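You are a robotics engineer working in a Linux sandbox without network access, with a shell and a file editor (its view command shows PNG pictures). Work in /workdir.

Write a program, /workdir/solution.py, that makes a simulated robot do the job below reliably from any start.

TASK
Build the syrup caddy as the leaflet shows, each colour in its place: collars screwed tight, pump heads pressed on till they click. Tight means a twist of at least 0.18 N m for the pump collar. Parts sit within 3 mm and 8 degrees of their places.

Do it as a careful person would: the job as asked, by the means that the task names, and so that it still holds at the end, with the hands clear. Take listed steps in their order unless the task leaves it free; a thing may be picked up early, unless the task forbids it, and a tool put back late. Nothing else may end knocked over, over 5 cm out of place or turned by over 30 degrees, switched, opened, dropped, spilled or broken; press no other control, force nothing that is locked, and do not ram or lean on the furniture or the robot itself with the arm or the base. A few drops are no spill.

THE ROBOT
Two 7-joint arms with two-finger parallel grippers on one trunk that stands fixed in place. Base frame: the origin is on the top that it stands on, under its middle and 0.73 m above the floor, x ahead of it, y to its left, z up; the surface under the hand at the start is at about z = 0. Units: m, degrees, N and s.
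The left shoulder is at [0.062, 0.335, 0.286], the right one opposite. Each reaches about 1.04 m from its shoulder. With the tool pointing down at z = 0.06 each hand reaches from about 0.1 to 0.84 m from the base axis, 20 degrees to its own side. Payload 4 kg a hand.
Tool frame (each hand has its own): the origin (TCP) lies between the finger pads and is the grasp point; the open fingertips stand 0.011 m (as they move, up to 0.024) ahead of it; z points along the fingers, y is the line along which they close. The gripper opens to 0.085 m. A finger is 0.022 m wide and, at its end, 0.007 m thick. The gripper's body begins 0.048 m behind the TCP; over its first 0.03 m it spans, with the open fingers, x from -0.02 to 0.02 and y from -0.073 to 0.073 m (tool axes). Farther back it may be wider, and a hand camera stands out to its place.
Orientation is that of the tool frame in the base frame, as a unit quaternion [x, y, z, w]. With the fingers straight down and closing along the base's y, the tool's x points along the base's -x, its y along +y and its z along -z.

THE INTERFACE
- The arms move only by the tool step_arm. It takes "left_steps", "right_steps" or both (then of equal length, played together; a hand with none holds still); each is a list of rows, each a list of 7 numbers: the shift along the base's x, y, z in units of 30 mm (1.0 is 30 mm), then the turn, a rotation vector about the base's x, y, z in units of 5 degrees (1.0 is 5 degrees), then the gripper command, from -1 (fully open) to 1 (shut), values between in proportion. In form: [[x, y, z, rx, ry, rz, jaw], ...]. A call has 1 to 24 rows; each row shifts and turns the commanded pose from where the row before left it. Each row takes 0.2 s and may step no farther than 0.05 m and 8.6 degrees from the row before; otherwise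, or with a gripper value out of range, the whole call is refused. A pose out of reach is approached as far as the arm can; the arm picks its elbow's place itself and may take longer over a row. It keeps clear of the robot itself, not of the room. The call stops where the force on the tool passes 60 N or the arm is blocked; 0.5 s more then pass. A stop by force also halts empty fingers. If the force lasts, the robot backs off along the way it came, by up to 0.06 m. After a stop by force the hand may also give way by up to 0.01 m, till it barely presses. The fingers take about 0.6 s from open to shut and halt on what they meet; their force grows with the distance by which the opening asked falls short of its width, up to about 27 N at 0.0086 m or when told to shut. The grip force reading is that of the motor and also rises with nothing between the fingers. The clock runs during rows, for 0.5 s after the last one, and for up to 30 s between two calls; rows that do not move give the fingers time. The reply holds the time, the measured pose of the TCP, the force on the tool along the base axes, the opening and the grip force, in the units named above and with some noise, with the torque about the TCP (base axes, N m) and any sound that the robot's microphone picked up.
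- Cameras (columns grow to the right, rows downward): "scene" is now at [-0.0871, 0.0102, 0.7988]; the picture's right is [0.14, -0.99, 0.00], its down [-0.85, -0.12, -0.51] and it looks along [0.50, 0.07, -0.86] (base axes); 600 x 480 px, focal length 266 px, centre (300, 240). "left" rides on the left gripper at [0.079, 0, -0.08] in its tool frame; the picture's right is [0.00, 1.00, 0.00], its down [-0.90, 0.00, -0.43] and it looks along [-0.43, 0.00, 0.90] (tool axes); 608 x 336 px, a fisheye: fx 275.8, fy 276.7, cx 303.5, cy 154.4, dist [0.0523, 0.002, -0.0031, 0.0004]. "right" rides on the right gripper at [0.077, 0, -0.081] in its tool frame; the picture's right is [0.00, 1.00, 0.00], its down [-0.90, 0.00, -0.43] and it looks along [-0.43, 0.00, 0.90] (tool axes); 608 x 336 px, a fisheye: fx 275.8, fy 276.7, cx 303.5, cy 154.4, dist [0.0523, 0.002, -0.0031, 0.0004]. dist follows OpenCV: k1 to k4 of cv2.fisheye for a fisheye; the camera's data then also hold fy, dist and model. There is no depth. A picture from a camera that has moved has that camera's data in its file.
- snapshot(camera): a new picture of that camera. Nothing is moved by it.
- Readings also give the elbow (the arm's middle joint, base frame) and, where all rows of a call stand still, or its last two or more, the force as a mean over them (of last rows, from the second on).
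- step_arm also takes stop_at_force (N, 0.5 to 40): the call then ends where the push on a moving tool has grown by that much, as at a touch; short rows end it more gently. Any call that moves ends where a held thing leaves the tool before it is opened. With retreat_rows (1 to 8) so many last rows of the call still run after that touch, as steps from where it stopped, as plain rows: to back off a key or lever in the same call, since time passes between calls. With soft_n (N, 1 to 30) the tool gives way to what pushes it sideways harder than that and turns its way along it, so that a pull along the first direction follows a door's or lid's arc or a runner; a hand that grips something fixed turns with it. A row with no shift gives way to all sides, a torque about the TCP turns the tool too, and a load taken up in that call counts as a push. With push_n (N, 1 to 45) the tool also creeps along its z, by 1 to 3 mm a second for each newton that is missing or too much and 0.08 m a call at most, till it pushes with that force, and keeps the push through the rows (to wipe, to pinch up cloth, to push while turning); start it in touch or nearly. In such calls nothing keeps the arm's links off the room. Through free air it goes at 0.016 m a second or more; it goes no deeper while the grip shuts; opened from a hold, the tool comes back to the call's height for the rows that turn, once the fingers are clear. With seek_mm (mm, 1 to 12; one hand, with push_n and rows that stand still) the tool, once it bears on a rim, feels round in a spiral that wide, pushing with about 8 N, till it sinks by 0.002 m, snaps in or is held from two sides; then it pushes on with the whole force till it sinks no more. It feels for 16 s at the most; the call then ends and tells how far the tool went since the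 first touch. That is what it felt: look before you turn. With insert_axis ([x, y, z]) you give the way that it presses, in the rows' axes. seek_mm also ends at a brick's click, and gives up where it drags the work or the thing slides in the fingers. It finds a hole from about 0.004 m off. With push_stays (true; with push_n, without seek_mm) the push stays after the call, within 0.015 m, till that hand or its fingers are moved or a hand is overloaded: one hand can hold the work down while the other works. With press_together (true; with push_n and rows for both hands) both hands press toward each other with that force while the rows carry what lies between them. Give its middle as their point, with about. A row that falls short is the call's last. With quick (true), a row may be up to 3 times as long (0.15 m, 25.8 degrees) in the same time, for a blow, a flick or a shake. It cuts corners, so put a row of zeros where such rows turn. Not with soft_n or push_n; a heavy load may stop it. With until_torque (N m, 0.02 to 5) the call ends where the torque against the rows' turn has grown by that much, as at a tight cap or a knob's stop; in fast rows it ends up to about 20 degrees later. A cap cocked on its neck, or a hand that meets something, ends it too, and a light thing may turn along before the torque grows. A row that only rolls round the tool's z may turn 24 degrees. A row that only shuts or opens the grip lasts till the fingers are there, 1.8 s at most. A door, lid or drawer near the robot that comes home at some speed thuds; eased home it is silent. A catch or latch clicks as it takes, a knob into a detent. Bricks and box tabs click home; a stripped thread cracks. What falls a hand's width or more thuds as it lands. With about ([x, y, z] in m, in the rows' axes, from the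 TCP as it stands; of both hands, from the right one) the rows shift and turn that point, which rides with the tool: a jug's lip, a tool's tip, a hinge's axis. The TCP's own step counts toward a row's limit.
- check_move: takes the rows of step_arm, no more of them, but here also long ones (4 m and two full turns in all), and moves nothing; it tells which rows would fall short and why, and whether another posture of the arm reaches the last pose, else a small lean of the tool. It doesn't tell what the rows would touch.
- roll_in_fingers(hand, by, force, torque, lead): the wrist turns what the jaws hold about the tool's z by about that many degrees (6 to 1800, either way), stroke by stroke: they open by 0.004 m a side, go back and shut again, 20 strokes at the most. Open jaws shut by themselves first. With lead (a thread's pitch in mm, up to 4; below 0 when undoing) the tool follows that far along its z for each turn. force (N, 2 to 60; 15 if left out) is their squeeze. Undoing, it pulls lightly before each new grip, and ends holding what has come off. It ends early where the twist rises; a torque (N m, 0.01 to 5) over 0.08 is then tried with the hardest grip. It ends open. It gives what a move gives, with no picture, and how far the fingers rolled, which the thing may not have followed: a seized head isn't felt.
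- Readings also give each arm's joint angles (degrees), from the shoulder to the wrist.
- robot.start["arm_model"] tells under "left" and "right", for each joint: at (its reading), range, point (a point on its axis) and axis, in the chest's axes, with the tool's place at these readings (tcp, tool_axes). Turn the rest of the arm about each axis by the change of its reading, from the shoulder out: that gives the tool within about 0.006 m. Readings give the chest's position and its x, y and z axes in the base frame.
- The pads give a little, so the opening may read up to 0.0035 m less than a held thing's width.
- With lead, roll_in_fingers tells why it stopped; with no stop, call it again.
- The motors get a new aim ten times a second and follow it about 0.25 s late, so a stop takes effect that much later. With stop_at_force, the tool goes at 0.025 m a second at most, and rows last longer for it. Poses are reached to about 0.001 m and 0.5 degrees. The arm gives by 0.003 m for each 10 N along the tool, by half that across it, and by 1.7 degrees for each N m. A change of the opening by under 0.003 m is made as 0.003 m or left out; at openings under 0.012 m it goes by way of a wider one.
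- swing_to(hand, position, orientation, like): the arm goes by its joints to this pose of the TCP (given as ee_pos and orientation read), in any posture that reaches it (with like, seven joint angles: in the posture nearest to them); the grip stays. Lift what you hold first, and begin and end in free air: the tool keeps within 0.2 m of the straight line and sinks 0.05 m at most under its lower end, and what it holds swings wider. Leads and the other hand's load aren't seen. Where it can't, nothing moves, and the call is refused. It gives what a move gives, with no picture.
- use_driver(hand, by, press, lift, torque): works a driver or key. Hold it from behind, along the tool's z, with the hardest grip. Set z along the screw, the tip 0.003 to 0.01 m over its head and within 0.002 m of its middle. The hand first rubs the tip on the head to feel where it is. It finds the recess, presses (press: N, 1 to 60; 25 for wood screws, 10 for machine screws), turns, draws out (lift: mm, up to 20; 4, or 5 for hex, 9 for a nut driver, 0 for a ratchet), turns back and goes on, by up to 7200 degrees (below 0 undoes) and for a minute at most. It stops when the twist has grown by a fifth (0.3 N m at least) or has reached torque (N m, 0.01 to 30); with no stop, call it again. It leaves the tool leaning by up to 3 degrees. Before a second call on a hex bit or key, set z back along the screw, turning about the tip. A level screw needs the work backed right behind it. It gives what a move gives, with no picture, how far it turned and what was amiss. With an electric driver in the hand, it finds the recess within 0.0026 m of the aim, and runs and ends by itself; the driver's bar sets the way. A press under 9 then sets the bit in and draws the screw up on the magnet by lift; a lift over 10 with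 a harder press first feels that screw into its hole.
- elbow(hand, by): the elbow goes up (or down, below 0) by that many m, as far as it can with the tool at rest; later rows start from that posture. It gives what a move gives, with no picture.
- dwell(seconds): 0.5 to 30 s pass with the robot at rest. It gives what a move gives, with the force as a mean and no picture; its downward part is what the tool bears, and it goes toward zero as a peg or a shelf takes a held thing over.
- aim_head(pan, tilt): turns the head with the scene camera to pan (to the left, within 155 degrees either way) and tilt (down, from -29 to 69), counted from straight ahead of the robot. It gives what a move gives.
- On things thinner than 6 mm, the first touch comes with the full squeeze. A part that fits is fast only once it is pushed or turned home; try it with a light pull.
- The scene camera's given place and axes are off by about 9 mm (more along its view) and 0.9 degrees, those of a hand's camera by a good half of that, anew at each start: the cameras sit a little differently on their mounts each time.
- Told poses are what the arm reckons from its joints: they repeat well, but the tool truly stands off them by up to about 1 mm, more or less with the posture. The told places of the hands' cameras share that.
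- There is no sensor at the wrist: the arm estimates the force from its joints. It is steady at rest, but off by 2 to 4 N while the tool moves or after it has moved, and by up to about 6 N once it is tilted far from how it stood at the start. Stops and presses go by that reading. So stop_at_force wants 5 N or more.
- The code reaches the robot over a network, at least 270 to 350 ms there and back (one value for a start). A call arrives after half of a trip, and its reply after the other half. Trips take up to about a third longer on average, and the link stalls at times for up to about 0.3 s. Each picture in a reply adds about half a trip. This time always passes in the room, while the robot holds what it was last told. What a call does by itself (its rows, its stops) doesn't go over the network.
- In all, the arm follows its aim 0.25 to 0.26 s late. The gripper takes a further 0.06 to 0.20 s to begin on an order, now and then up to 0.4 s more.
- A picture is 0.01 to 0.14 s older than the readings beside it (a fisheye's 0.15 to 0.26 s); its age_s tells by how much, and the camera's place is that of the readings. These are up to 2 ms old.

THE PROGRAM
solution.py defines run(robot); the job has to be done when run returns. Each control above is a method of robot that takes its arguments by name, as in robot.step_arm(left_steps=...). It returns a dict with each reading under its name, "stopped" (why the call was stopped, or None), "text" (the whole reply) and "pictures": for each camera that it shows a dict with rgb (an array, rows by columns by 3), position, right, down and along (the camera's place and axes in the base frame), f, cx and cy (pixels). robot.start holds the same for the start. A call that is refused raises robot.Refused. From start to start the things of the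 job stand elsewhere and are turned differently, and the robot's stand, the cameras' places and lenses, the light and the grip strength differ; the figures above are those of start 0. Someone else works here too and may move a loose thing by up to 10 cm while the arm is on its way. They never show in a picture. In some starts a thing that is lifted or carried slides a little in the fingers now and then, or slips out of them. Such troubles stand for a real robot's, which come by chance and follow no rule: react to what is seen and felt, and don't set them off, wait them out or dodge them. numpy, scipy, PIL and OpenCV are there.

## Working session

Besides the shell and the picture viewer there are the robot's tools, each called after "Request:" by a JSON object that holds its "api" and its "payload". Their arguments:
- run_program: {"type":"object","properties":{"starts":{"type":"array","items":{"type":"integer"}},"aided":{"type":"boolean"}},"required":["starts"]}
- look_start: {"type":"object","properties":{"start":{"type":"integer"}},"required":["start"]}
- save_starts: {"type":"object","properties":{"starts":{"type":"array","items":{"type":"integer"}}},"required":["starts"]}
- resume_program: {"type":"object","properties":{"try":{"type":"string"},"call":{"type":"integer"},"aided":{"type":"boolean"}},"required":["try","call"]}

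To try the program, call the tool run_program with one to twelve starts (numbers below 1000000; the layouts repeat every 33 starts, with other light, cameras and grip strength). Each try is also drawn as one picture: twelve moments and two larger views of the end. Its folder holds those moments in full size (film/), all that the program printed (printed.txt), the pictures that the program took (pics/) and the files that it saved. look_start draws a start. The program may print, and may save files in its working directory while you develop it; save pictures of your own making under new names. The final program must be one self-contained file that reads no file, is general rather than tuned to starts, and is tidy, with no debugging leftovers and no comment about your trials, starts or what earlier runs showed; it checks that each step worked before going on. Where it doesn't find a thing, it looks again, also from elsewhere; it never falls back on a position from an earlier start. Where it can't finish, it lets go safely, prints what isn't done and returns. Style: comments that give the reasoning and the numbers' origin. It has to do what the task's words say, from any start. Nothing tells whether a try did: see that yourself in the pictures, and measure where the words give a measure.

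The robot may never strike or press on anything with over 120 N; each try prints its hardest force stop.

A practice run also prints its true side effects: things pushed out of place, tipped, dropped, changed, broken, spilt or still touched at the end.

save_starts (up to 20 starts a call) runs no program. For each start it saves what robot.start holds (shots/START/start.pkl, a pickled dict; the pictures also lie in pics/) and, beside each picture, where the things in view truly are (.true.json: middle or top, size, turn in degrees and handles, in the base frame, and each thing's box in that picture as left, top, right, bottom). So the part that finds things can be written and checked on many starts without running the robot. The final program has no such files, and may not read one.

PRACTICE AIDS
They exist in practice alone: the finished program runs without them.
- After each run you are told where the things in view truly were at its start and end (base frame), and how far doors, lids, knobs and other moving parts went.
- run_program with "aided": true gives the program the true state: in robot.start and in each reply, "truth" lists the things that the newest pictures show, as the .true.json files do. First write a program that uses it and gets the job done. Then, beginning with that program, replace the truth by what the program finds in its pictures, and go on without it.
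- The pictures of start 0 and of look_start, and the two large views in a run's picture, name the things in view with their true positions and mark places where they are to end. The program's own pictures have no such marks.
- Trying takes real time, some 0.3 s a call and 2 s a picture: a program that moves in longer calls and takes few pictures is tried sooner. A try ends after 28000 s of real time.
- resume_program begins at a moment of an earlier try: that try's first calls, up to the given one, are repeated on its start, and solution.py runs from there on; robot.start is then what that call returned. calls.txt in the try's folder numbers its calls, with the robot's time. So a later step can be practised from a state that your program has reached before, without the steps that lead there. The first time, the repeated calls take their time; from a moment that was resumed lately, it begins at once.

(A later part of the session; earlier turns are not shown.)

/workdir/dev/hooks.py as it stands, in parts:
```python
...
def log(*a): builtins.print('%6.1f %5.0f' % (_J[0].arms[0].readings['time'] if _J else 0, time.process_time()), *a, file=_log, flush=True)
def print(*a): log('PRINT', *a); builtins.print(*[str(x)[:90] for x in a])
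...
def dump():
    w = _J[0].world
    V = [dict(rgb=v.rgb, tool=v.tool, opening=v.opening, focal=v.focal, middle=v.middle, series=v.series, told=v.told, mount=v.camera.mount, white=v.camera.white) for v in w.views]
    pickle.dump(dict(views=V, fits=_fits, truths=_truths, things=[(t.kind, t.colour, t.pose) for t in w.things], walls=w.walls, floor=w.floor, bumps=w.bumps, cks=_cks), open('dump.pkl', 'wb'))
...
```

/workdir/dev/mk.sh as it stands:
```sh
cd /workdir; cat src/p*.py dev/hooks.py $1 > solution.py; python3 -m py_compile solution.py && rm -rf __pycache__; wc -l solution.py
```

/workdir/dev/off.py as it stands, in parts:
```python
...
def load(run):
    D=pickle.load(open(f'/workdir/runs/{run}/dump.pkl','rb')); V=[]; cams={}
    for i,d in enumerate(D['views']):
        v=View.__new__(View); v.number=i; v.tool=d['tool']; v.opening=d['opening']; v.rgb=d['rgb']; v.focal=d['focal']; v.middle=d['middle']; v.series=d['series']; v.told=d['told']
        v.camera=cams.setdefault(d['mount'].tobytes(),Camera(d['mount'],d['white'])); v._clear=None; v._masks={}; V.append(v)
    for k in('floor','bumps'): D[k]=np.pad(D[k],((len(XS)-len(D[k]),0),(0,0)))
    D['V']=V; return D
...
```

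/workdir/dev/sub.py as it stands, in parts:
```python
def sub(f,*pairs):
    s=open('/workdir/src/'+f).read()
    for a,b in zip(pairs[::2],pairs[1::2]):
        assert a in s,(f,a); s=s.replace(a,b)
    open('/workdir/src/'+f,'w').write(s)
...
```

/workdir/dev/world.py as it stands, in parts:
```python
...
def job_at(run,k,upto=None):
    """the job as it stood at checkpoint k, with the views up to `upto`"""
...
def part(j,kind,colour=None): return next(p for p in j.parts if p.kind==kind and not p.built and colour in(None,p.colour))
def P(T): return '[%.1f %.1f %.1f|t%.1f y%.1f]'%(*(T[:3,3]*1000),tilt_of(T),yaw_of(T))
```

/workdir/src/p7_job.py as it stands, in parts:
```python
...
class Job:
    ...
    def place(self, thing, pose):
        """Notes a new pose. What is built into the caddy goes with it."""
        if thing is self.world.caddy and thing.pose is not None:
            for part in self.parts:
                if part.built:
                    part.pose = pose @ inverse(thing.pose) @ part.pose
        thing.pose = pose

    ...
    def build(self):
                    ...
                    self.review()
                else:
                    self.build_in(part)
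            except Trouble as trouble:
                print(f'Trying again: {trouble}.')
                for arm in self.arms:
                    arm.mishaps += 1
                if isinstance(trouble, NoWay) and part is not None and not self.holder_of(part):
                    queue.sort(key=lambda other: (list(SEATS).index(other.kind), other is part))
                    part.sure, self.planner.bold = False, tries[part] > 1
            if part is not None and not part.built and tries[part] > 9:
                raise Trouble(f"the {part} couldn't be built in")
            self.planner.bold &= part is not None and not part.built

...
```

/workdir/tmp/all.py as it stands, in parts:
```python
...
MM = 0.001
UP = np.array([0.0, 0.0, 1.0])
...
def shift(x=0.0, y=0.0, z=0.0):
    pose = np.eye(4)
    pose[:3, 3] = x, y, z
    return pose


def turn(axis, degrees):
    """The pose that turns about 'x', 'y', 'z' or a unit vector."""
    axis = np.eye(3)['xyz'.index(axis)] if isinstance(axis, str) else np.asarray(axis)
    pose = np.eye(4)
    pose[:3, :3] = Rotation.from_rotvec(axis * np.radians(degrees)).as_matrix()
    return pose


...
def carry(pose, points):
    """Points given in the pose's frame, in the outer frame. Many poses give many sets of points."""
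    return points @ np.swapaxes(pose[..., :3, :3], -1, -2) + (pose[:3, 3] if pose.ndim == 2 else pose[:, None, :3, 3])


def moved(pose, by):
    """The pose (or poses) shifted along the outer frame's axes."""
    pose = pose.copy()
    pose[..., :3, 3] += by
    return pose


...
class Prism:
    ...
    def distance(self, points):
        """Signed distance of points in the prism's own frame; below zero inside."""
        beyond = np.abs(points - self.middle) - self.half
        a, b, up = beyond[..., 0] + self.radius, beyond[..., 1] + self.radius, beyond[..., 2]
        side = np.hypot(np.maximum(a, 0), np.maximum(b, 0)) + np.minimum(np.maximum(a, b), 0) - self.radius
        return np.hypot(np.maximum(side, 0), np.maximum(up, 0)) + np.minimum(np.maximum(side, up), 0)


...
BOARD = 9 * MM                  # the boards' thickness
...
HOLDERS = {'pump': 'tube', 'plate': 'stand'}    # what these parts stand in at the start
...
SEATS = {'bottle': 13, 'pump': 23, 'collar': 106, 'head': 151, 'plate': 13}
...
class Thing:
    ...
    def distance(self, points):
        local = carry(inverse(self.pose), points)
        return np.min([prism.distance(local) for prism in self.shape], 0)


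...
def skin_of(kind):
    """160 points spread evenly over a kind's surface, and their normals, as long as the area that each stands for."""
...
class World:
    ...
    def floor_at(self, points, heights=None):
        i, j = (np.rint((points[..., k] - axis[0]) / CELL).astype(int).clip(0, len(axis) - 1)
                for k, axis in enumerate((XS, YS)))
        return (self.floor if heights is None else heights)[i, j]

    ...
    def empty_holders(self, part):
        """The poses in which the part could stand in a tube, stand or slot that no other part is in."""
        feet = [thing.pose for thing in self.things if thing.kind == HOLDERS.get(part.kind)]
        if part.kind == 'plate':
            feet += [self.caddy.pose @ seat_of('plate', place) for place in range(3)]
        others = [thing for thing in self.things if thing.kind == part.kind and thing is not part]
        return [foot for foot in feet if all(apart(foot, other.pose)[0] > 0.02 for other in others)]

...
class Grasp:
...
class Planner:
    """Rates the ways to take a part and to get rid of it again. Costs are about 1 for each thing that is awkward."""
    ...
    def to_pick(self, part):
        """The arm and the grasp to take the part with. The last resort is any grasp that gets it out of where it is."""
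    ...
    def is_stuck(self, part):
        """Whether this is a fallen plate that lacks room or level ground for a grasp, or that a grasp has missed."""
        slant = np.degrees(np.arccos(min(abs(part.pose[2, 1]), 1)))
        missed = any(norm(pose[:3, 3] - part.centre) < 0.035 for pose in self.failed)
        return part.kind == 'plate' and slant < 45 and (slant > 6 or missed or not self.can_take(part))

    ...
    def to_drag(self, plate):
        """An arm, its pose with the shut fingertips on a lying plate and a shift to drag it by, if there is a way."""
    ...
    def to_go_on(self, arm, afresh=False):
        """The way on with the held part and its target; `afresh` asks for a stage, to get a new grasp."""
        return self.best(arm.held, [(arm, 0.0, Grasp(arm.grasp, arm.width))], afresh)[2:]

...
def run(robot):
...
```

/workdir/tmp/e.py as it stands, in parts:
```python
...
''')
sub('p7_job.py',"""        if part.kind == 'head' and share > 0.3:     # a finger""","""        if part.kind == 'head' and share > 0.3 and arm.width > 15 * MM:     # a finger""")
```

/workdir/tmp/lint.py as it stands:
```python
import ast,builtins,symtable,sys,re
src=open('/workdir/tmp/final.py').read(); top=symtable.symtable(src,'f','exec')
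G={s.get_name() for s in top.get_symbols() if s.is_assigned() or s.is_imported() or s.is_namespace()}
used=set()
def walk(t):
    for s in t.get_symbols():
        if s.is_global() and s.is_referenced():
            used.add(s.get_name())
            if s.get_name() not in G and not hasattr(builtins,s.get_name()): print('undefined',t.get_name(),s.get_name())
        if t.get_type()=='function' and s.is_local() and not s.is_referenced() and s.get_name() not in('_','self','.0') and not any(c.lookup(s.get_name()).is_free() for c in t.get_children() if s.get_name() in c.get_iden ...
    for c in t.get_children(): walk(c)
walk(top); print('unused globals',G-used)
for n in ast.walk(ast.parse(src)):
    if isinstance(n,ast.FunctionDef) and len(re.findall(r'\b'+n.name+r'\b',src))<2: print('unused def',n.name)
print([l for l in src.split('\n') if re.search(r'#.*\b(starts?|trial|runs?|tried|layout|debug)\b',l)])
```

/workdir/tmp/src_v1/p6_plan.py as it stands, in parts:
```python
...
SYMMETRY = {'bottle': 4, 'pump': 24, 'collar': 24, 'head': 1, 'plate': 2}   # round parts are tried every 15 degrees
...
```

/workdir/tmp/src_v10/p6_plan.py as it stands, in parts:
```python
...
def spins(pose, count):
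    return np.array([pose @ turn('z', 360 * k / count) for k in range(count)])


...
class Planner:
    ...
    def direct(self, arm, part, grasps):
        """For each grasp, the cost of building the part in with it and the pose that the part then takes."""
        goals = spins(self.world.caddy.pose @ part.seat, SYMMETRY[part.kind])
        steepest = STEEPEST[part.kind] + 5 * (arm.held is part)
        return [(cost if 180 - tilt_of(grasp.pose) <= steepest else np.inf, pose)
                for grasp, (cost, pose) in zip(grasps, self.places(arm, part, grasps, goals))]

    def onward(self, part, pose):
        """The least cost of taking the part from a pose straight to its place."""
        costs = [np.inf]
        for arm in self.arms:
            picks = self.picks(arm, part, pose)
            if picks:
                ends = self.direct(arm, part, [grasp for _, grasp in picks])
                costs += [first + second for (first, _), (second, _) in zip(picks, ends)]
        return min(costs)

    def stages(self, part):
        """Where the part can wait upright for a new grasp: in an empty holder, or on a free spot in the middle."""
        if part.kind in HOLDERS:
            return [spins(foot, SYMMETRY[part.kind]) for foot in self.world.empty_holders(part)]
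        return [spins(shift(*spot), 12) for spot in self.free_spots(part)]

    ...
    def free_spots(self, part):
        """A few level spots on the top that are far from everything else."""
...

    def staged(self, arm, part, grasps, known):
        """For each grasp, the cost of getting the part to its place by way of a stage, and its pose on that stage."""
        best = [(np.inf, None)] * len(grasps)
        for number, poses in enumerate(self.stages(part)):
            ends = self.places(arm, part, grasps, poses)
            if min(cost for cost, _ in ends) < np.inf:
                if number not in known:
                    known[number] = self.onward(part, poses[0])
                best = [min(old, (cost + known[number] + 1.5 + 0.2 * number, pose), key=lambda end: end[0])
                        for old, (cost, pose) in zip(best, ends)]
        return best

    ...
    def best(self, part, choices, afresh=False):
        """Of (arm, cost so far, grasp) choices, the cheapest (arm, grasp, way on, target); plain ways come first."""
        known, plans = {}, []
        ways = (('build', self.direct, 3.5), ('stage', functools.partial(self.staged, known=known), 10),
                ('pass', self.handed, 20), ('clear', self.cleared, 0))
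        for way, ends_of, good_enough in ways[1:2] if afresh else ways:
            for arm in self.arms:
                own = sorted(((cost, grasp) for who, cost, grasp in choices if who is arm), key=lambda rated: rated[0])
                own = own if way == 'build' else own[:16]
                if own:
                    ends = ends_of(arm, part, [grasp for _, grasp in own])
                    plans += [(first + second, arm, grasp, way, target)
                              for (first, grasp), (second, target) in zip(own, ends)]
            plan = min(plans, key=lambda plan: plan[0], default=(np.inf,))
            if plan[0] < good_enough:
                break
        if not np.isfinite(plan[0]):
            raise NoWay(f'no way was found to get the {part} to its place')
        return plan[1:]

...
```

```bash
cd /workdir; W=150 sh dev/L 046_start246 1322 1720 'step_arm|swing_to|CK| fit | search |is_stuck|measure_' | head -90; grep -c "plate.*stage\|(stage" runs/04[46]_*/log.txt | tr '\n' ' '; for d in runs/04[46]_*; do echo $d $(grep -A8 "to_pick (.* plate)" $d/log.txt >/dev/null; awk '/> build_in \(.* plate\)/{p=$5 $6} /to_go_on.*stage/{if(p!="")printf "%s ",p}' $d/log.txt); done
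```

```text
1325 > build_in (ginger plate)
1325 > find (ginger plate)
1325 > look_at ([ 0.1956 -0.0109  0.0267])
1337 = recognise (ginger plate True [ 0.1956 -0.0109  0.0267]) -> 0.5773 [195.5 -13.0 -0.1|t0.0 y118.3]
1337 = in_the_way (ginger plate ()) -> None 
1337 ! to_pick (ginger plate) no way was found to get the ginger plate to its place
1337 ! build_in (ginger plate) no way was found to get the ginger plate to its place
1337 PRINT Trying again: no way was found to get the ginger plate to its place.
1337 > build_in (lime plate)
1337 > find (ginger plate)
1337 > look_at ([ 0.1955 -0.013   0.0179])
1351 = recognise (ginger plate True [ 0.1955 -0.013   0.0179]) -> 0.6207 [195.4 -12.8 0.3|t0.1 y119.2]
1351 = to_pick (lime plate) -> (right G(0, 25, 90)) 
1351 = in_the_way (lime plate ()) -> None 
1351 = to_pick (lime plate) -> (right G(0, 25, 90)) 
1366 = confirm (lime plate v113) -> True [338.5 -382.8 9.8|t0.3 y89.7]
1375 = to_go_on (right) -> (build [283.8 46.0 12.6|t0.1 y-86.5]) 
1375 > insert (right [283.8 46.0 12.6|t0.1 y-86.5] True)
1391 ROOM lime plate 0.95 gap 7.5
1396 = lower (right [285.5 45.3 12.6|t0.1 y-86.6] 0.009 8) -> None high 13.2
1414 = feel_in (8 4) -> right joints allow a turn about the tool's z of: [210.0, -140.0] | the right tool went since the first touch: [-0.0025, -0.003
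1419 = check (lime plate v116) -> None [285.0 42.5 12.5|t0.8 y-86.3]
1419 > build_in (mango plate)
1419 = in_the_way (mango plate ()) -> None 
1419 = to_pick (mango plate) -> (right G(0, 25, 90)) 
1435 = confirm (mango plate v118) -> True [423.2 -383.3 9.2|t0.5 y89.0]
1445 = to_go_on (right) -> (build [289.9 -45.2 12.7|t0.1 y-86.3]) 
1445 > insert (right [289.9 -45.2 12.7|t0.1 y-86.3] True)
1460 ROOM mango plate 1.68 gap 6.4
1466 = lower (right [290.2 -44.0 12.7|t0.1 y-86.2] 0.009 8) -> None high -0.0
1469 = check (mango plate v121) -> None [291.0 -43.9 12.8|t1.0 y-86.8]
1469 > build_in (ginger plate)
1469 = in_the_way (ginger plate ()) -> None 
1469 ! to_pick (ginger plate) no way was found to get the ginger plate to its place
1469 ! build_in (ginger plate) no way was found to get the ginger plate to its place
1469 PRINT Trying again: no way was found to get the ginger plate to its place.
1469 > build_in (ginger plate)
1469 > find (ginger plate)
1469 > look_at ([ 0.1955 -0.0128  0.0183])
1486 = recognise (ginger plate True [ 0.1955 -0.0128  0.0183]) -> 0.661 [195.1 -13.0 0.3|t0.6 y119.4]
1486 ! to_pick (ginger plate) no way was found to get the ginger plate to its place
1486 = in_the_way (ginger plate ()) -> None 
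1486 = to_pick (ginger plate) -> (left G(0, 0, 90)) 
1517 = confirm (ginger plate v126) -> True [197.3 -11.9 0.3|t0.4 y119.8]
1529 ! to_go_on (left) no way was found to get the ginger plate to its place
1529 ! build_in (ginger plate) no way was found to get the ginger plate to its place
1529 PRINT Trying again: no way was found to get the ginger plate to its place.
1529 > build_in (ginger plate)
1529 ! to_go_on (left) no way was found to get the ginger plate to its place
1529 ! build_in (ginger plate) no way was found to get the ginger plate to its place
1529 PRINT Trying again: no way was found to get the ginger plate to its place.
1529 > get_rid (left)
1529 ! to_go_on (left) no way was found to get the ginger plate to its place
1529 PRINT While freeing the hand: no way was found to get the ginger plate to its place.
1549 > build_in (ginger plate)
1549 > find (ginger plate)
1549 > look_at ([ 0.191  -0.0788  0.0182])
1568 = recognise (ginger plate True [ 0.191  -0.0788  0.0182]) -> 0.5889 [187.8 -80.9 -0.2|t0.1 y118.5]
1568 ! to_pick (ginger plate) no way was found to get the ginger plate to its place
1568 = in_the_way (ginger plate ()) -> None 
1568 = to_pick (ginger plate) -> (left G(0, 0, 90)) 
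1596 = confirm (ginger plate v133) -> True [190.1 -79.5 0.1|t0.1 y119.1]
1606 ! to_go_on (left) no way was found to get the ginger plate to its place
1606 ! build_in (ginger plate) no way was found to get the ginger plate to its place
1606 PRINT Trying again: no way was found to get the ginger plate to its place.
1606 > build_in (ginger plate)
1606 ! to_go_on (left) no way was found to get the ginger plate to its place
1606 ! build_in (ginger plate) no way was found to get the ginger plate to its place
1606 PRINT Trying again: no way was found to get the ginger plate to its place.
1606 > get_rid (left)
1606 ! to_go_on (left) no way was found to get the ginger plate to its place
1606 PRINT While freeing the hand: no way was found to get the ginger plate to its place.
1626 > build_in (ginger plate)
1626 > find (ginger plate)
1626 > look_at ([ 0.1902 -0.1597  0.018 ])
1646 = recognise (ginger plate True [ 0.1902 -0.1597  0.018 ]) -> 0.6299 [187.3 -161.5 0.1|t0.2 y119.2]
1646 ! to_pick (ginger plate) no way was found to get the ginger plate to its place
1646 = in_the_way (ginger plate ()) -> None 
1646 = to_pick (ginger plate) -> (left G(0, 0, 90)) 
1672 = confirm (ginger plate v140) -> True [189.9 -160.0 0.2|t0.3 y120.4]
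1683 ! to_go_on (left) no way was found to get the ginger plate to its place
1683 ! build_in (ginger plate) no way was found to get the ginger plate to its place
1683 PRINT Trying again: no way was found to get the ginger plate to its place.
1683 PRINT Stopped: the ginger plate couldn't be built in. Not done: plate (ginger)
1683 > get_rid (left)
1683 ! to_go_on (left) no way was found to get the ginger plate to its place
1683 PRINT While freeing the hand: no way was found to get the ginger plate to its place.
1710 end
runs/044_start217/log.txt:1 runs/044_start218/log.txt:0 runs/044_start219/log.txt:0 runs/044_start220/log.txt:1 runs/044_start222/log.txt:1 runs/044_start223/log.txt:0 runs/044_start224/log.txt:0 runs/044_start225/log.txt:1 runs/044_start226/log.txt:0 runs/044_start228/log.txt:0 runs/044_start229/log.txt:0 runs/044_start230/log.txt:0 runs/046_start242/log.txt:1 runs/046_start243/log.txt:1 runs/046_start244/log.txt:2 runs/046_start245/log.txt:1 runs/046_start246/log.txt:1 runs/046_start247/log.txt:0 runs/046_start248/log.txt:0 runs/046_start249/log.txt:0 runs/046_start250/log.txt:0 runs/046_start251/log.txt:0 runs/046_start252/log.txt:0 runs/046_start253/log.txt:1 runs/044_start217
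runs/044_start218
runs/044_start219
runs/044_start220
runs/044_start222 (gingerplate)
runs/044_start223
runs/044_start224
runs/044_start225
runs/044_start226
runs/044_start228
runs/044_start229
runs/044_start230
runs/046_start242
runs/046_start243 (gingerplate)
runs/046_start244 (gingerplate)
runs/046_start245
runs/046_start246 (gingerplate)
runs/046_start247
runs/046_start248
runs/046_start249
runs/046_start250
runs/046_start251
runs/046_start252
runs/046_start253 (gingerplate)
```

```bash
cd /workdir/dev; cat > /tmp/e3.py <<'EOF'
from sub import *
sub('p6_plan.py', '''    def onward(self, part, pose):
        """The least cost of taking the part from a pose straight to its place."""
''', '''    def onward(self, part, pose, ends_of):
        """The least cost of taking the part from a pose and getting it to its place in the given way."""
''', '''                ends = self.direct(arm, part, [grasp for _, grasp in picks])
''', '''                ends = ends_of(arm, part, [grasp for _, grasp in picks])
''', '''    def staged(self, arm, part, grasps, known):
        """For each grasp, the cost of getting the part to its place by way of a stage, and its pose on that stage."""
''', '''    def staged(self, arm, part, grasps, then, known):
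        """For each grasp, the cost of getting the part to its place by way of a stage, and its pose on that stage.

        `then` rates the way on from there, and `known` keeps those costs by the stage's number.
        """
''', '''self.onward(part, poses[0])''', '''self.onward(part, poses[0], then)''',
'''        known, plans = {}, []
        ways = (('build', self.direct, 3.5), ('stage', functools.partial(self.staged, known=known), 10),
                ('pass', self.handed, 20), ('clear', self.cleared, 0))
        for way, ends_of, good_enough in ways[1:2] if afresh else ways:
''', '''        once, plans = functools.partial(self.staged, then=self.direct, known={}), []
        # A plate may need its stand for a new grasp, and then another slot to get to the arm that reaches its own.
        twice = [('stage', functools.partial(self.staged, then=once, known={}), 20)] * (part.kind == 'plate')
        ways = [('build', self.direct, 3.5), ('stage', once, 10), ('pass', self.handed, 20), *twice,
                ('clear', self.cleared, 0)]
        for way, ends_of, good_enough in (way for way in ways if way[0] == 'stage' or not afresh):
''')
sub('p7_job.py', '''                    queue.sort(key=lambda other: (list(SEATS).index(other.kind), other is part))
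''', '''                    middle_plate = self.parts[-2] if tries[part] < 6 else None      # it stays last for a while yet
                    queue.sort(key=lambda other: (list(SEATS).index(other.kind), other is middle_plate, other is part))
''')
EOF
python3 - < /tmp/e3.py; awk 'length>120' ../src/p*.py; cat world.py; grep -n "onward\|staged" ../src/*.py *.py | grep -v "^../src/p6" | head
```

```text
"""rebuild the world of a run's survey offline"""
from off import *
import contextlib
class _R:
    class Refused(Exception): pass
def job_of(run,learn=True):
    D=load(run); n=int(run.split('start')[1]); r=_R(); r.start=pickle.load(open('/workdir/shots/%d/start.pkl'%(n%33),'rb'))
    j=Job(r); w=j.world; w.views=D['V'][:18]; D['T']={x['name']+str(i):x for i,x in enumerate(ALLT[n%33])} if n%33 in ALLT else None
    if learn:
        f=f'/workdir/tmp/sp_{run}.pkl'
        if os.path.exists(f): sp=pickle.load(open(f,'rb'))
        else:
            sp=[]
            for vs in (w.views[:9],w.views[9:18]):
                keep=vs[0].camera.mount; vs[0].camera.mount=Camera().mount; sp.append(calibrate(vs))
            sp=(np.concatenate(sp),[w.views[0].camera.mount,w.views[9].camera.mount]); pickle.dump(sp,open(f,'wb'))
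        w.views[0].camera.mount,w.views[9].camera.mount=sp[1]
        j.survey=lambda arm:arm.name; j.find_missing=lambda:None
        old=M.calibrate; M.calibrate=lambda name:sp[0] if name=='left' else np.zeros((0,3))
        try: j.learn_room()
        finally: M.calibrate=old
    return j,D
def job_at(run,k,upto=None):
    """the job as it stood at checkpoint k, with the views up to `upto`"""
    D=load(run); n=int(run.split('start')[1]); r=_R(); r.start=pickle.load(open('/workdir/shots/%d/start.pkl'%(n%33),'rb'))
    j=Job(r); c=D['cks'][k]; w=j.world; w.things[:]=[]; parts={}
    for kind,colour,pose,shape,seat,built,fast,sure,since,i in c['things']:
        if shape:
            prisms=[Prism.__new__(Prism) for _ in shape]
            for p,d in zip(prisms,shape): p.__dict__=d
        t=Thing(kind,colour,pose,prisms if shape else None,seat,built,fast,sure,since); w.things.append(t)
        if i>=0: parts[i]=t
        if kind in('caddy','leaflet'): setattr(w,kind,t)
    j.parts=[parts[i] for i in sorted(parts)]; w.walls,w.order,w.floor,w.bumps=c['walls'],c['order'],D['floor'],D['bumps']
    j.arms[0].readings.update(c['readings']); w.views=D['V'][:upto or c['n']]
    return j,D
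def part(j,kind,colour=None): return next(p for p in j.parts if p.kind==kind and not p.built and colour in(None,p.colour))
def P(T): return '[%.1f %.1f %.1f|t%.1f y%.1f]'%(*(T[:3,3]*1000),tilt_of(T),yaw_of(T))
```

```bash
cd /workdir/dev; cat > chain.py <<'EOF'
from world import *
from multiprocessing import Pool
import time
def chain(j,p):
    pl=j.planner; steps=[]
    for a in j.arms: a.held=None
    arm=None; pl.bold=False; pl.failed=[]; nos=0
    for _ in range(14):
        try:
            if arm is None:
                plan=pl.is_stuck(p) and pl.to_drag(p)
                if plan and steps.count('drag')<4:
                    q=moved(p.pose,plan[2]); c=carry(q,p.corners); p.pose=moved(q,(j.world.floor_at(c).max()-c[:,2].min())*UP); steps.append('drag'); continue
                arm,g=pl.to_pick(p); arm.held,arm.grasp,arm.width=p,g.pose,g.width; steps.append(f'{arm.name[0]}{g.style[:2]}')
            way,t=pl.to_go_on(arm); steps.append(way)
            if way=='build': return True,steps
            arm.held=None
            if way=='pass':
                arm=arm.other; arm.held,arm.grasp,arm.width=p,t.pose,t.width; steps.append(f'{arm.name[0]}{t.style[:2]}')
            else: p.pose=t; arm=None
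        except NoWay:
            steps.append('NOWAY'); nos+=1
            if arm is not None or pl.bold: return False,steps
            pl.bold=True
    return False,steps
def one(run):
    D=load(run); out=[]; rng=np.random.default_rng(int(run[-3:])); seen=set()
    for k,c in enumerate(D['cks']):
        built=[(t[0],t[1]) for t in c['things'] if t[5]]
        if len(built)<12 or len(built) in seen or len(built)==15: continue
        seen.add(len(built))
        for n in range(N):
            j,_=job_at(run,k,18); w=j.world
            p=next(q for q in (j.parts[-1],j.parts[-3],j.parts[-2]) if not q.built)
            while True:
                x,y=rng.uniform(.17,.5),rng.uniform(-.42,.12); yaw=rng.uniform(0,360)
                q=shift(x,y)@turn('z',yaw)@(turn('x',90) if n%3 else shift())@shift(*-p.middle); cs=carry(q,p.corners); f=w.floor_at(cs)
                q=moved(q,(f.max()-cs[:,2].min())*UP); sk=carry(q,skin_of('plate')[0])
                if np.ptp(f)==0 and w.floor_at(cs,w.bumps).max()<=BOARD and min(t.distance(sk).min() for t in w.things if t is not p)>MM: break
            p.pose=q; t=time.time(); ok,steps=chain(j,p)
            out.append((ok,run,str(p),P(q),round(time.time()-t),' '.join(steps)))
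    return out
N=int(sys.argv[1]) if len(sys.argv)>1 else 3
if __name__=='__main__':
    runs=sorted(d.split('/')[-1] for d in glob.glob('/workdir/runs/04[46]_start*'))
    with Pool(6) as P_: R=sum(P_.map(one,runs,1),[])
    print(len(R),'cases',sum(r[0] for r in R),'ok; slowest',max(r[4] for r in R))
    for r in R:
        if not r[0]: print(*r[1:])
    import collections; print(collections.Counter(r[5].count('stage') for r in R if r[0]))
    pickle.dump(R,open('/workdir/tmp/chain.pkl','wb'))
EOF
cat off.py | head -20; nproc; time OMP_NUM_THREADS=1 timeout 560 python3 chain.py 3
```

```text
"""offline harness"""
import sys,glob,pickle,time,os
src=''.join(open(f).read() for f in sorted(glob.glob('/workdir/src/p*.py')))
open('/workdir/tmp/all%d.tmp'%os.getpid(),'w').write(src); os.replace('/workdir/tmp/all%d.tmp'%os.getpid(),'/workdir/tmp/all.py')
sys.path.insert(0,'/workdir/tmp'); sys.path.insert(0,'/workdir/dev')
sys.dont_write_bytecode=True
from all import *
import all as M
from viz import sheet
ALLT=pickle.load(open('/workdir/tmp/allt.pkl','rb'))
RUNS={int(d.split('start')[1]):d for d in sorted(glob.glob('/workdir/runs/00[89]_start*')+glob.glob('/workdir/runs/01[01]_start*')) if os.path.exists(d+'/shots.pkl')}
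def qpose(p,q):
    T=shift(*p); T[:3,:3]=Rotation.from_quat(q).as_matrix(); return T
def views_of(n,cache=True):
    S=pickle.load(open(RUNS[n]+'/shots.pkl','rb')); cams={h:Camera() for h in('left','right')}
    V=[View(i,s,cams[s['cam']],qpose(s['read'][s['cam']+'_ee_pos'],s['read'][s['cam']+'_orientation']),s['read'][s['cam']+'_grip_width']) for i,s in enumerate(S)]
    f=f'/workdir/tmp/c{n}.pkl'
    if cache and os.path.exists(f): C=pickle.load(open(f,'rb'))
    else:
        C={}
2
216 cases 206 ok; slowest 77
044_start219 lime plate [414.0 -273.8 11.0|t90.0 y34.9] 4 r(7, 270) pass l(0, 0) NOWAY
044_start222 ginger plate [230.2 -118.8 2.0|t90.0 y115.9] 8 l(2, 90) pass r(1, 0) NOWAY
044_start222 mango plate [429.7 99.9 2.0|t90.0 y-177.3] 13 r(3, 270) pass l(1, 0) NOWAY
044_start225 ginger plate [368.8 -186.4 9.0|t0.0 y-0.5] 14 NOWAY r(41, 15) NOWAY
046_start246 ginger plate [359.3 -283.1 11.0|t90.0 y74.2] 6 r(3, 270) pass l(1, 0) NOWAY
046_start246 ginger plate [425.5 13.9 0.0|t0.0 y7.5] 31 NOWAY l(1, 0) NOWAY
046_start246 ginger plate [217.7 -169.8 2.0|t90.0 y147.5] 8 l(3, 90) pass r(1, 0) NOWAY
046_start249 mango plate [417.8 -246.4 11.0|t90.0 y8.9] 15 r(3, 90) pass l(1, 0) NOWAY
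046_start250 lime plate [342.2 -411.6 2.0|t90.0 y171.8] 10 r(4, 110) pass l(1, 0) NOWAY
046_start253 lime plate [453.1 -303.1 11.0|t90.0 y-103.7] 3 r(3, 90) pass l(1, 0) NOWAY
Counter({0: 170, 1: 32, 2: 4})
real	6m36.633s
user	12m33.321s
sys	0m10.610s
```

```bash
cd /workdir/dev; cp ../src/p6_plan.py ../tmp/p6_twice.py; cp ../tmp/src_v10/p6_plan.py ../src/p6_plan.py; cat > /tmp/e4.py <<'EOF'
from sub import *
sub('p7_job.py', '''                    middle_plate = self.parts[-2] if tries[part] < 6 else None      # it stays last for a while yet
                    queue.sort(key=lambda other: (list(SEATS).index(other.kind), other is middle_plate, other is part))
''', '''                    queue.sort(key=lambda other: (list(SEATS).index(other.kind), other is part))
''')
sub('p6_plan.py', '''    def stages(self, part):
        """Where the part can wait upright for a new grasp: in an empty holder, or on a free spot in the middle."""
        if part.kind in HOLDERS:
            return [spins(foot, SYMMETRY[part.kind]) for foot in self.world.empty_holders(part)]
''', '''    def stages(self, part, bare):
        """Where the part can wait upright for a new grasp: in an empty holder, or `bare` on a free spot of the top."""
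        if not bare:
            return [spins(foot, SYMMETRY[part.kind]) for foot in self.world.empty_holders(part)]
        if part.kind == 'plate':    # how it is turned decides which hand can take it next
            return [spins(pose, 2) for spot in self.free_spots(part) for pose in spins(shift(*spot), 8)[:4]]
''', '''    def staged(self, arm, part, grasps, known):''', '''    def staged(self, arm, part, grasps, bare, known):''',
'''enumerate(self.stages(part))''', '''enumerate(self.stages(part, bare))''',
'''        known, plans = {}, []
        ways = (('build', self.direct, 3.5), ('stage', functools.partial(self.staged, known=known), 10),
                ('pass', self.handed, 20), ('clear', self.cleared, 0))
        for way, ends_of, good_enough in ways[1:2] if afresh else ways:
''', '''        usual, bare = (functools.partial(self.staged, bare=how, known={}) for how in (part.kind not in HOLDERS, True))
        # A plate also stands on its 4 mm edge, but tips over at a lean of 6 degrees: so that comes late.
        ways = [('build', self.direct, 3.5), ('stage', usual, 10), ('pass', self.handed, 20),
                *[('stage', bare, 20)] * (part.kind == 'plate'), ('clear', self.cleared, 0)]
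        plans = []
        for way, ends_of, good_enough in (way for way in ways if way[0] == 'stage' or not afresh):
''')
EOF
python3 - < /tmp/e4.py; awk 'length>120' ../src/p*.py; cp ../tmp/chain.pkl ../tmp/chain_twice.pkl; time OMP_NUM_THREADS=1 timeout 575 python3 chain.py 3
```

```text
216 cases 216 ok; slowest 113
Counter({0: 169, 1: 47})
real	8m46.454s
user	16m49.141s
sys	0m9.709s
```

```bash
cd /workdir; cat dev/drop2.py | head -40; grep -B1 "> build_in (.* plate)" runs/046_start24[3689]/log.txt runs/046_start25[03]/log.txt | grep CK; cat > dev/bare.py <<'EOF'

# ---- resumes at the plates, and stands each plate on the bare top once (development only) ----
_start = int(os.getcwd().split('start')[-1].split('_')[0])
_D = pickle.load(open('/workdir/runs/046_start%d/dump.pkl' % _start, 'rb'))
RESUME = ('046_start%d' % _start, 13 if _start == 246 else next(k for k, c in enumerate(_D['cks']) if sum(t[5] for t in c['things']) == 12))
_tgo = Planner.to_go_on; _done = set()
def to_go_on(self, arm, afresh=False):
    part = arm.held
    if part not in _done and not (_start == 246 and part.colour == 'ginger'):
        _done.add(part); cost, pose = self.staged(arm, part, [Grasp(arm.grasp, arm.width)], True, {})[0]
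        log('BARE', part, cost)
        if np.isfinite(cost): return 'stage', pose
    return _tgo(self, arm, afresh)
Planner.to_go_on = to_go_on
EOF
sh dev/mk.sh dev/bare.py
```

```text
# ---- plates only, each let fall once over the tubes (development only) ----
_start = int(os.getcwd().split('start')[-1]); _rng = np.random.default_rng(_start); _seen = set()
_lr = Job.learn_room
def learn_room(self):
    _lr(self); self.find_missing()
    for p in self.parts: p.built = p.kind != 'plate'
Job.learn_room = learn_room; Job.review = lambda s: None
_pick = Job.pick
def pick(self, part):
    arm = _pick(self, part)
    if part not in _seen:
        _seen.add(part); tubes = [t.pose[:3, 3] for t in self.world.things if t.kind == 'tube']
        spot = tubes[_rng.integers(3)] + np.r_[_rng.choice([-.04, .04]), _rng.uniform(0, .05), 0]
        arm.rise(); arm.travel(moved(arm.tool, (spot - part.centre) * (1, 1, 0))); log('DROP', part, P(part.pose))
        arm.call('step_arm', **{arm.name + '_steps': [[0, 0, 0, 0, 0, 0, -.3]] * 3}); arm.grip(0)
    return arm
Job.pick = pick
runs/046_start243/log.txt-1169.8   123 CK 12 call 380
runs/046_start243/log.txt-1278.8   134 CK 13 call 425
runs/046_start243/log.txt-1332.4   135 CK 14 call 447
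runs/046_start246/log.txt-1181.5   120 CK 12 call 395
runs/046_start246/log.txt-1211.7   125 CK 13 call 407
runs/046_start246/log.txt-1325.3   133 CK 14 call 450
runs/046_start246/log.txt-1337.0   135 CK 15 call 457
runs/046_start246/log.txt-1419.0   140 CK 16 call 486
runs/046_start246/log.txt-1469.6   144 CK 17 call 508
runs/046_start246/log.txt-1469.6   146 CK 18 call 508
runs/046_start246/log.txt-1549.0   161 CK 19 call 536
runs/046_start246/log.txt-1626.5   172 CK 20 call 566
runs/046_start248/log.txt-1094.0   114 CK 12 call 361
runs/046_start248/log.txt-1142.0   116 CK 13 call 381
runs/046_start248/log.txt-1197.2   119 CK 14 call 404
runs/046_start249/log.txt-1188.8   129 CK 12 call 385
runs/046_start249/log.txt-1240.8   135 CK 13 call 404
runs/046_start249/log.txt-1300.7   137 CK 14 call 429
runs/046_start249/log.txt-1379.0   141 CK 15 call 459
runs/046_start250/log.txt-1142.4   132 CK 12 call 366
runs/046_start250/log.txt-1197.1   138 CK 13 call 388
runs/046_start250/log.txt-1249.1   140 CK 14 call 411
runs/046_start253/log.txt-1144.9   136 CK 12 call 373
runs/046_start253/log.txt-1294.2   148 CK 13 call 428
runs/046_start253/log.txt-1326.0   152 CK 14 call 440
runs/046_start253/log.txt-1341.4   156 CK 15 call 446
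runs/046_start253/log.txt-1420.3   167 CK 16 call 475
2616 solution.py
```

Request:
{"api": "resume_program", "payload": {"try": "046_start246", "call": 407}}

```text
start 246: the program ran to its end; ended at 1673 s after 195 calls; force stops 0; side effects: none; picture: runs/047_start246/film.png
truly, at the start (base frame, m): syrup caddy middle [0.331, -0.04, 0.023], turned -87.0 degrees; lime pump bottle middle [0.381, 0.25, 0.062], turned 93.0 degrees; syrup pump middle [0.254, -0.265, 0.078], turned -90.0 degrees; lime name plate middle [0.34, -0.384, 0.027], turned -90.0 degrees; mango pump bottle middle [0.463, 0.38, 0.026], turned -116.0 degrees; syrup pump middle [0.34, -0.265, 0.078], turned -90.0 degrees; mango name plate middle [0.426, -0.384, 0.027], turned -90.0 degrees; ginger pump bottle middle [0.24, 0.384, 0.053], turned -143.0 degrees; syrup pump middle [0.426, -0.265, 0.078], turned -90.0 degrees; ginger name plate middle [0.254, -0.384, 0.027], turned -90.0 degrees; pump collar middle [0.153, 0.165, 0.011], turned 148.0 degrees; pump head middle [0.44, -0.159, 0.012], turned -13.0 degrees; pump collar middle [0.44, -0.091, 0.011], turned -72.0 degrees; pump head middle [0.587, -0.406, 0.012], turned 144.0 degrees; pump collar middle [0.432, 0.091, 0.011], turned -174.0 degrees; pump head middle [0.339, -0.322, 0.021], turned -90.0 degrees
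truly, at the end (base frame, m): syrup caddy middle [0.331, -0.04, 0.023], turned -87.0 degrees; lime pump bottle middle [0.343, 0.049, 0.066], turned 93.0 degrees; syrup pump middle [0.353, -0.127, 0.092], turned -117.0 degrees; lime name plate middle [0.286, 0.046, 0.031], turned 93.0 degrees; mango pump bottle middle [0.348, -0.039, 0.066], turned 93.0 degrees; syrup pump middle [0.347, -0.04, 0.092], turned -86.0 degrees; mango name plate middle [0.291, -0.042, 0.031], turned -87.0 degrees; ginger pump bottle middle [0.353, -0.127, 0.066], turned -87.0 degrees; syrup pump middle [0.343, 0.05, 0.092], turned -89.0 degrees; ginger name plate middle [0.296, -0.13, 0.031], turned -87.0 degrees; pump collar middle [0.343, 0.049, 0.116], turned 61.0 degrees; pump head middle [0.33, 0.049, 0.162], turned -88.0 degrees; pump collar middle [0.353, -0.127, 0.116], turned -68.0 degrees; pump head middle [0.334, -0.041, 0.162], turned -86.0 degrees; pump collar middle [0.348, -0.039, 0.116], turned -161.0 degrees; pump head middle [0.34, -0.128, 0.162], turned -86.0 degrees
The caddy is built.
```

```bash
cd /workdir; cp -r src tmp/src_v11; cat src/p*.py > tmp/final.py; python3 tmp/lint.py | grep -v "unused local"; awk 'length>120' src/p*.py; wc -l src/p*.py; diff -r tmp/src_v10 src
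```

```text
unused globals {'run'}
unused def __post_init__
unused def __str__
["SOCKET_Y, SLOT_Y = 16, -40      # mm from the caddy's middle; x runs to the right as seen from the slots", "SYMMETRY = {'bottle': 4, 'pump': 24, 'collar': 24, 'head': 1, 'plate': 2}   # round parts are tried every 15 degrees", "HOLDERS = {'pump': 'tube', 'plate': 'stand'}    # what these parts stand in at the start", "        # Patches of colour hardly tell a part's ends apart, but its edges do: so it is also tried end for end.", '        self.planner.failed.append(tool)        # should the plate stay here, it is tried another way']
   142 src/p0_geometry.py
   122 src/p1_things.py
   135 src/p2_view.py
   306 src/p3_fit.py
   397 src/p4_world.py
   286 src/p5_arm.py
   386 src/p6_plan.py
   710 src/p7_job.py
  2484 total
diff -r tmp/src_v10/p6_plan.py src/p6_plan.py
170,172c170,172
<     def stages(self, part):
<         """Where the part can wait upright for a new grasp: in an empty holder, or on a free spot in the middle."""
<         if part.kind in HOLDERS:
---
>     def stages(self, part, bare):
>         """Where the part can wait upright for a new grasp: in an empty holder, or `bare` on a free spot of the top."""
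>         if not bare:
173a174,175
>         if part.kind == 'plate':    # how it is turned decides which hand can take it next
>             return [spins(pose, 2) for spot in self.free_spots(part) for pose in spins(shift(*spot), 8)[:4]]
208c210
<     def staged(self, arm, part, grasps, known):
---
>     def staged(self, arm, part, grasps, bare, known):
211c213
<         for number, poses in enumerate(self.stages(part)):
---
>         for number, poses in enumerate(self.stages(part, bare)):
261,264c263,268
<         known, plans = {}, []
<         ways = (('build', self.direct, 3.5), ('stage', functools.partial(self.staged, known=known), 10),
<                 ('pass', self.handed, 20), ('clear', self.cleared, 0))
<         for way, ends_of, good_enough in ways[1:2] if afresh else ways:
---
>         usual, bare = (functools.partial(self.staged, bare=how, known={}) for how in (part.kind not in HOLDERS, True))
>         # A plate also stands on its 4 mm edge, but tips over at a lean of 6 degrees: so that comes late.
>         ways = [('build', self.direct, 3.5), ('stage', usual, 10), ('pass', self.handed, 20),
>                 *[('stage', bare, 20)] * (part.kind == 'plate'), ('clear', self.cleared, 0)]
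>         plans = []
>         for way, ends_of, good_enough in (way for way in ways if way[0] == 'stage' or not afresh):
diff -r tmp/src_v10/p7_job.py src/p7_job.py
106a107,109
>             if anyhow and thing.kind == 'head' and max(share for _, share in found) < 0.4:
>                 # After a knock it can hang cocked on its stem, far above the heights that are searched.
>                 found.append(world.doubted(thing, *world.fit_anyhow(thing, thing.centre, views), views))
396,397c399,404
<     def hover(self, arm, pose):
<         """Brings the held part to a pose and returns a picture from there. If it has slid, that is put right first."""
---
>     def hover(self, arm, pose, height):
>         """Brings the held part so high above a pose and returns a picture from there.
> 
>         If the part has slid, the hand makes up for that, provided that it then still has room to go down.
>         """
>         part, above = arm.held, moved(pose, height * UP)
399c406
<             self.come_over(arm, pose @ arm.grasp)
---
>             self.come_over(arm, above @ arm.grasp)
401c408,410
<             distance, angle = apart(arm.held.pose, pose)
---
>             if self.planner.rate(arm, part, (pose @ arm.grasp)[None], np.array([arm.width]))[0] == np.inf:
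>                 raise Trouble(f'the {part} has shifted in the fingers, so that the hand lacks room')
>             distance, angle = apart(part.pose, above)
421c430
<         rest = THREAD * UP * (part.kind == 'collar')
---
>         rest = THREAD * (part.kind == 'collar')
423c432
<             view = self.hover(arm, moved(pose, rest + (depth + HOVER[part.kind] * MM) * UP))
---
>             view = self.hover(arm, pose, rest + depth + HOVER[part.kind] * MM)
426c435
<             aim = moved(pose, rest)
---
>             aim = moved(pose, rest * UP)
501c510
<             self.hover(arm, moved(pose, 0.03 * UP))
---
>             self.hover(arm, pose, 0.03)
```

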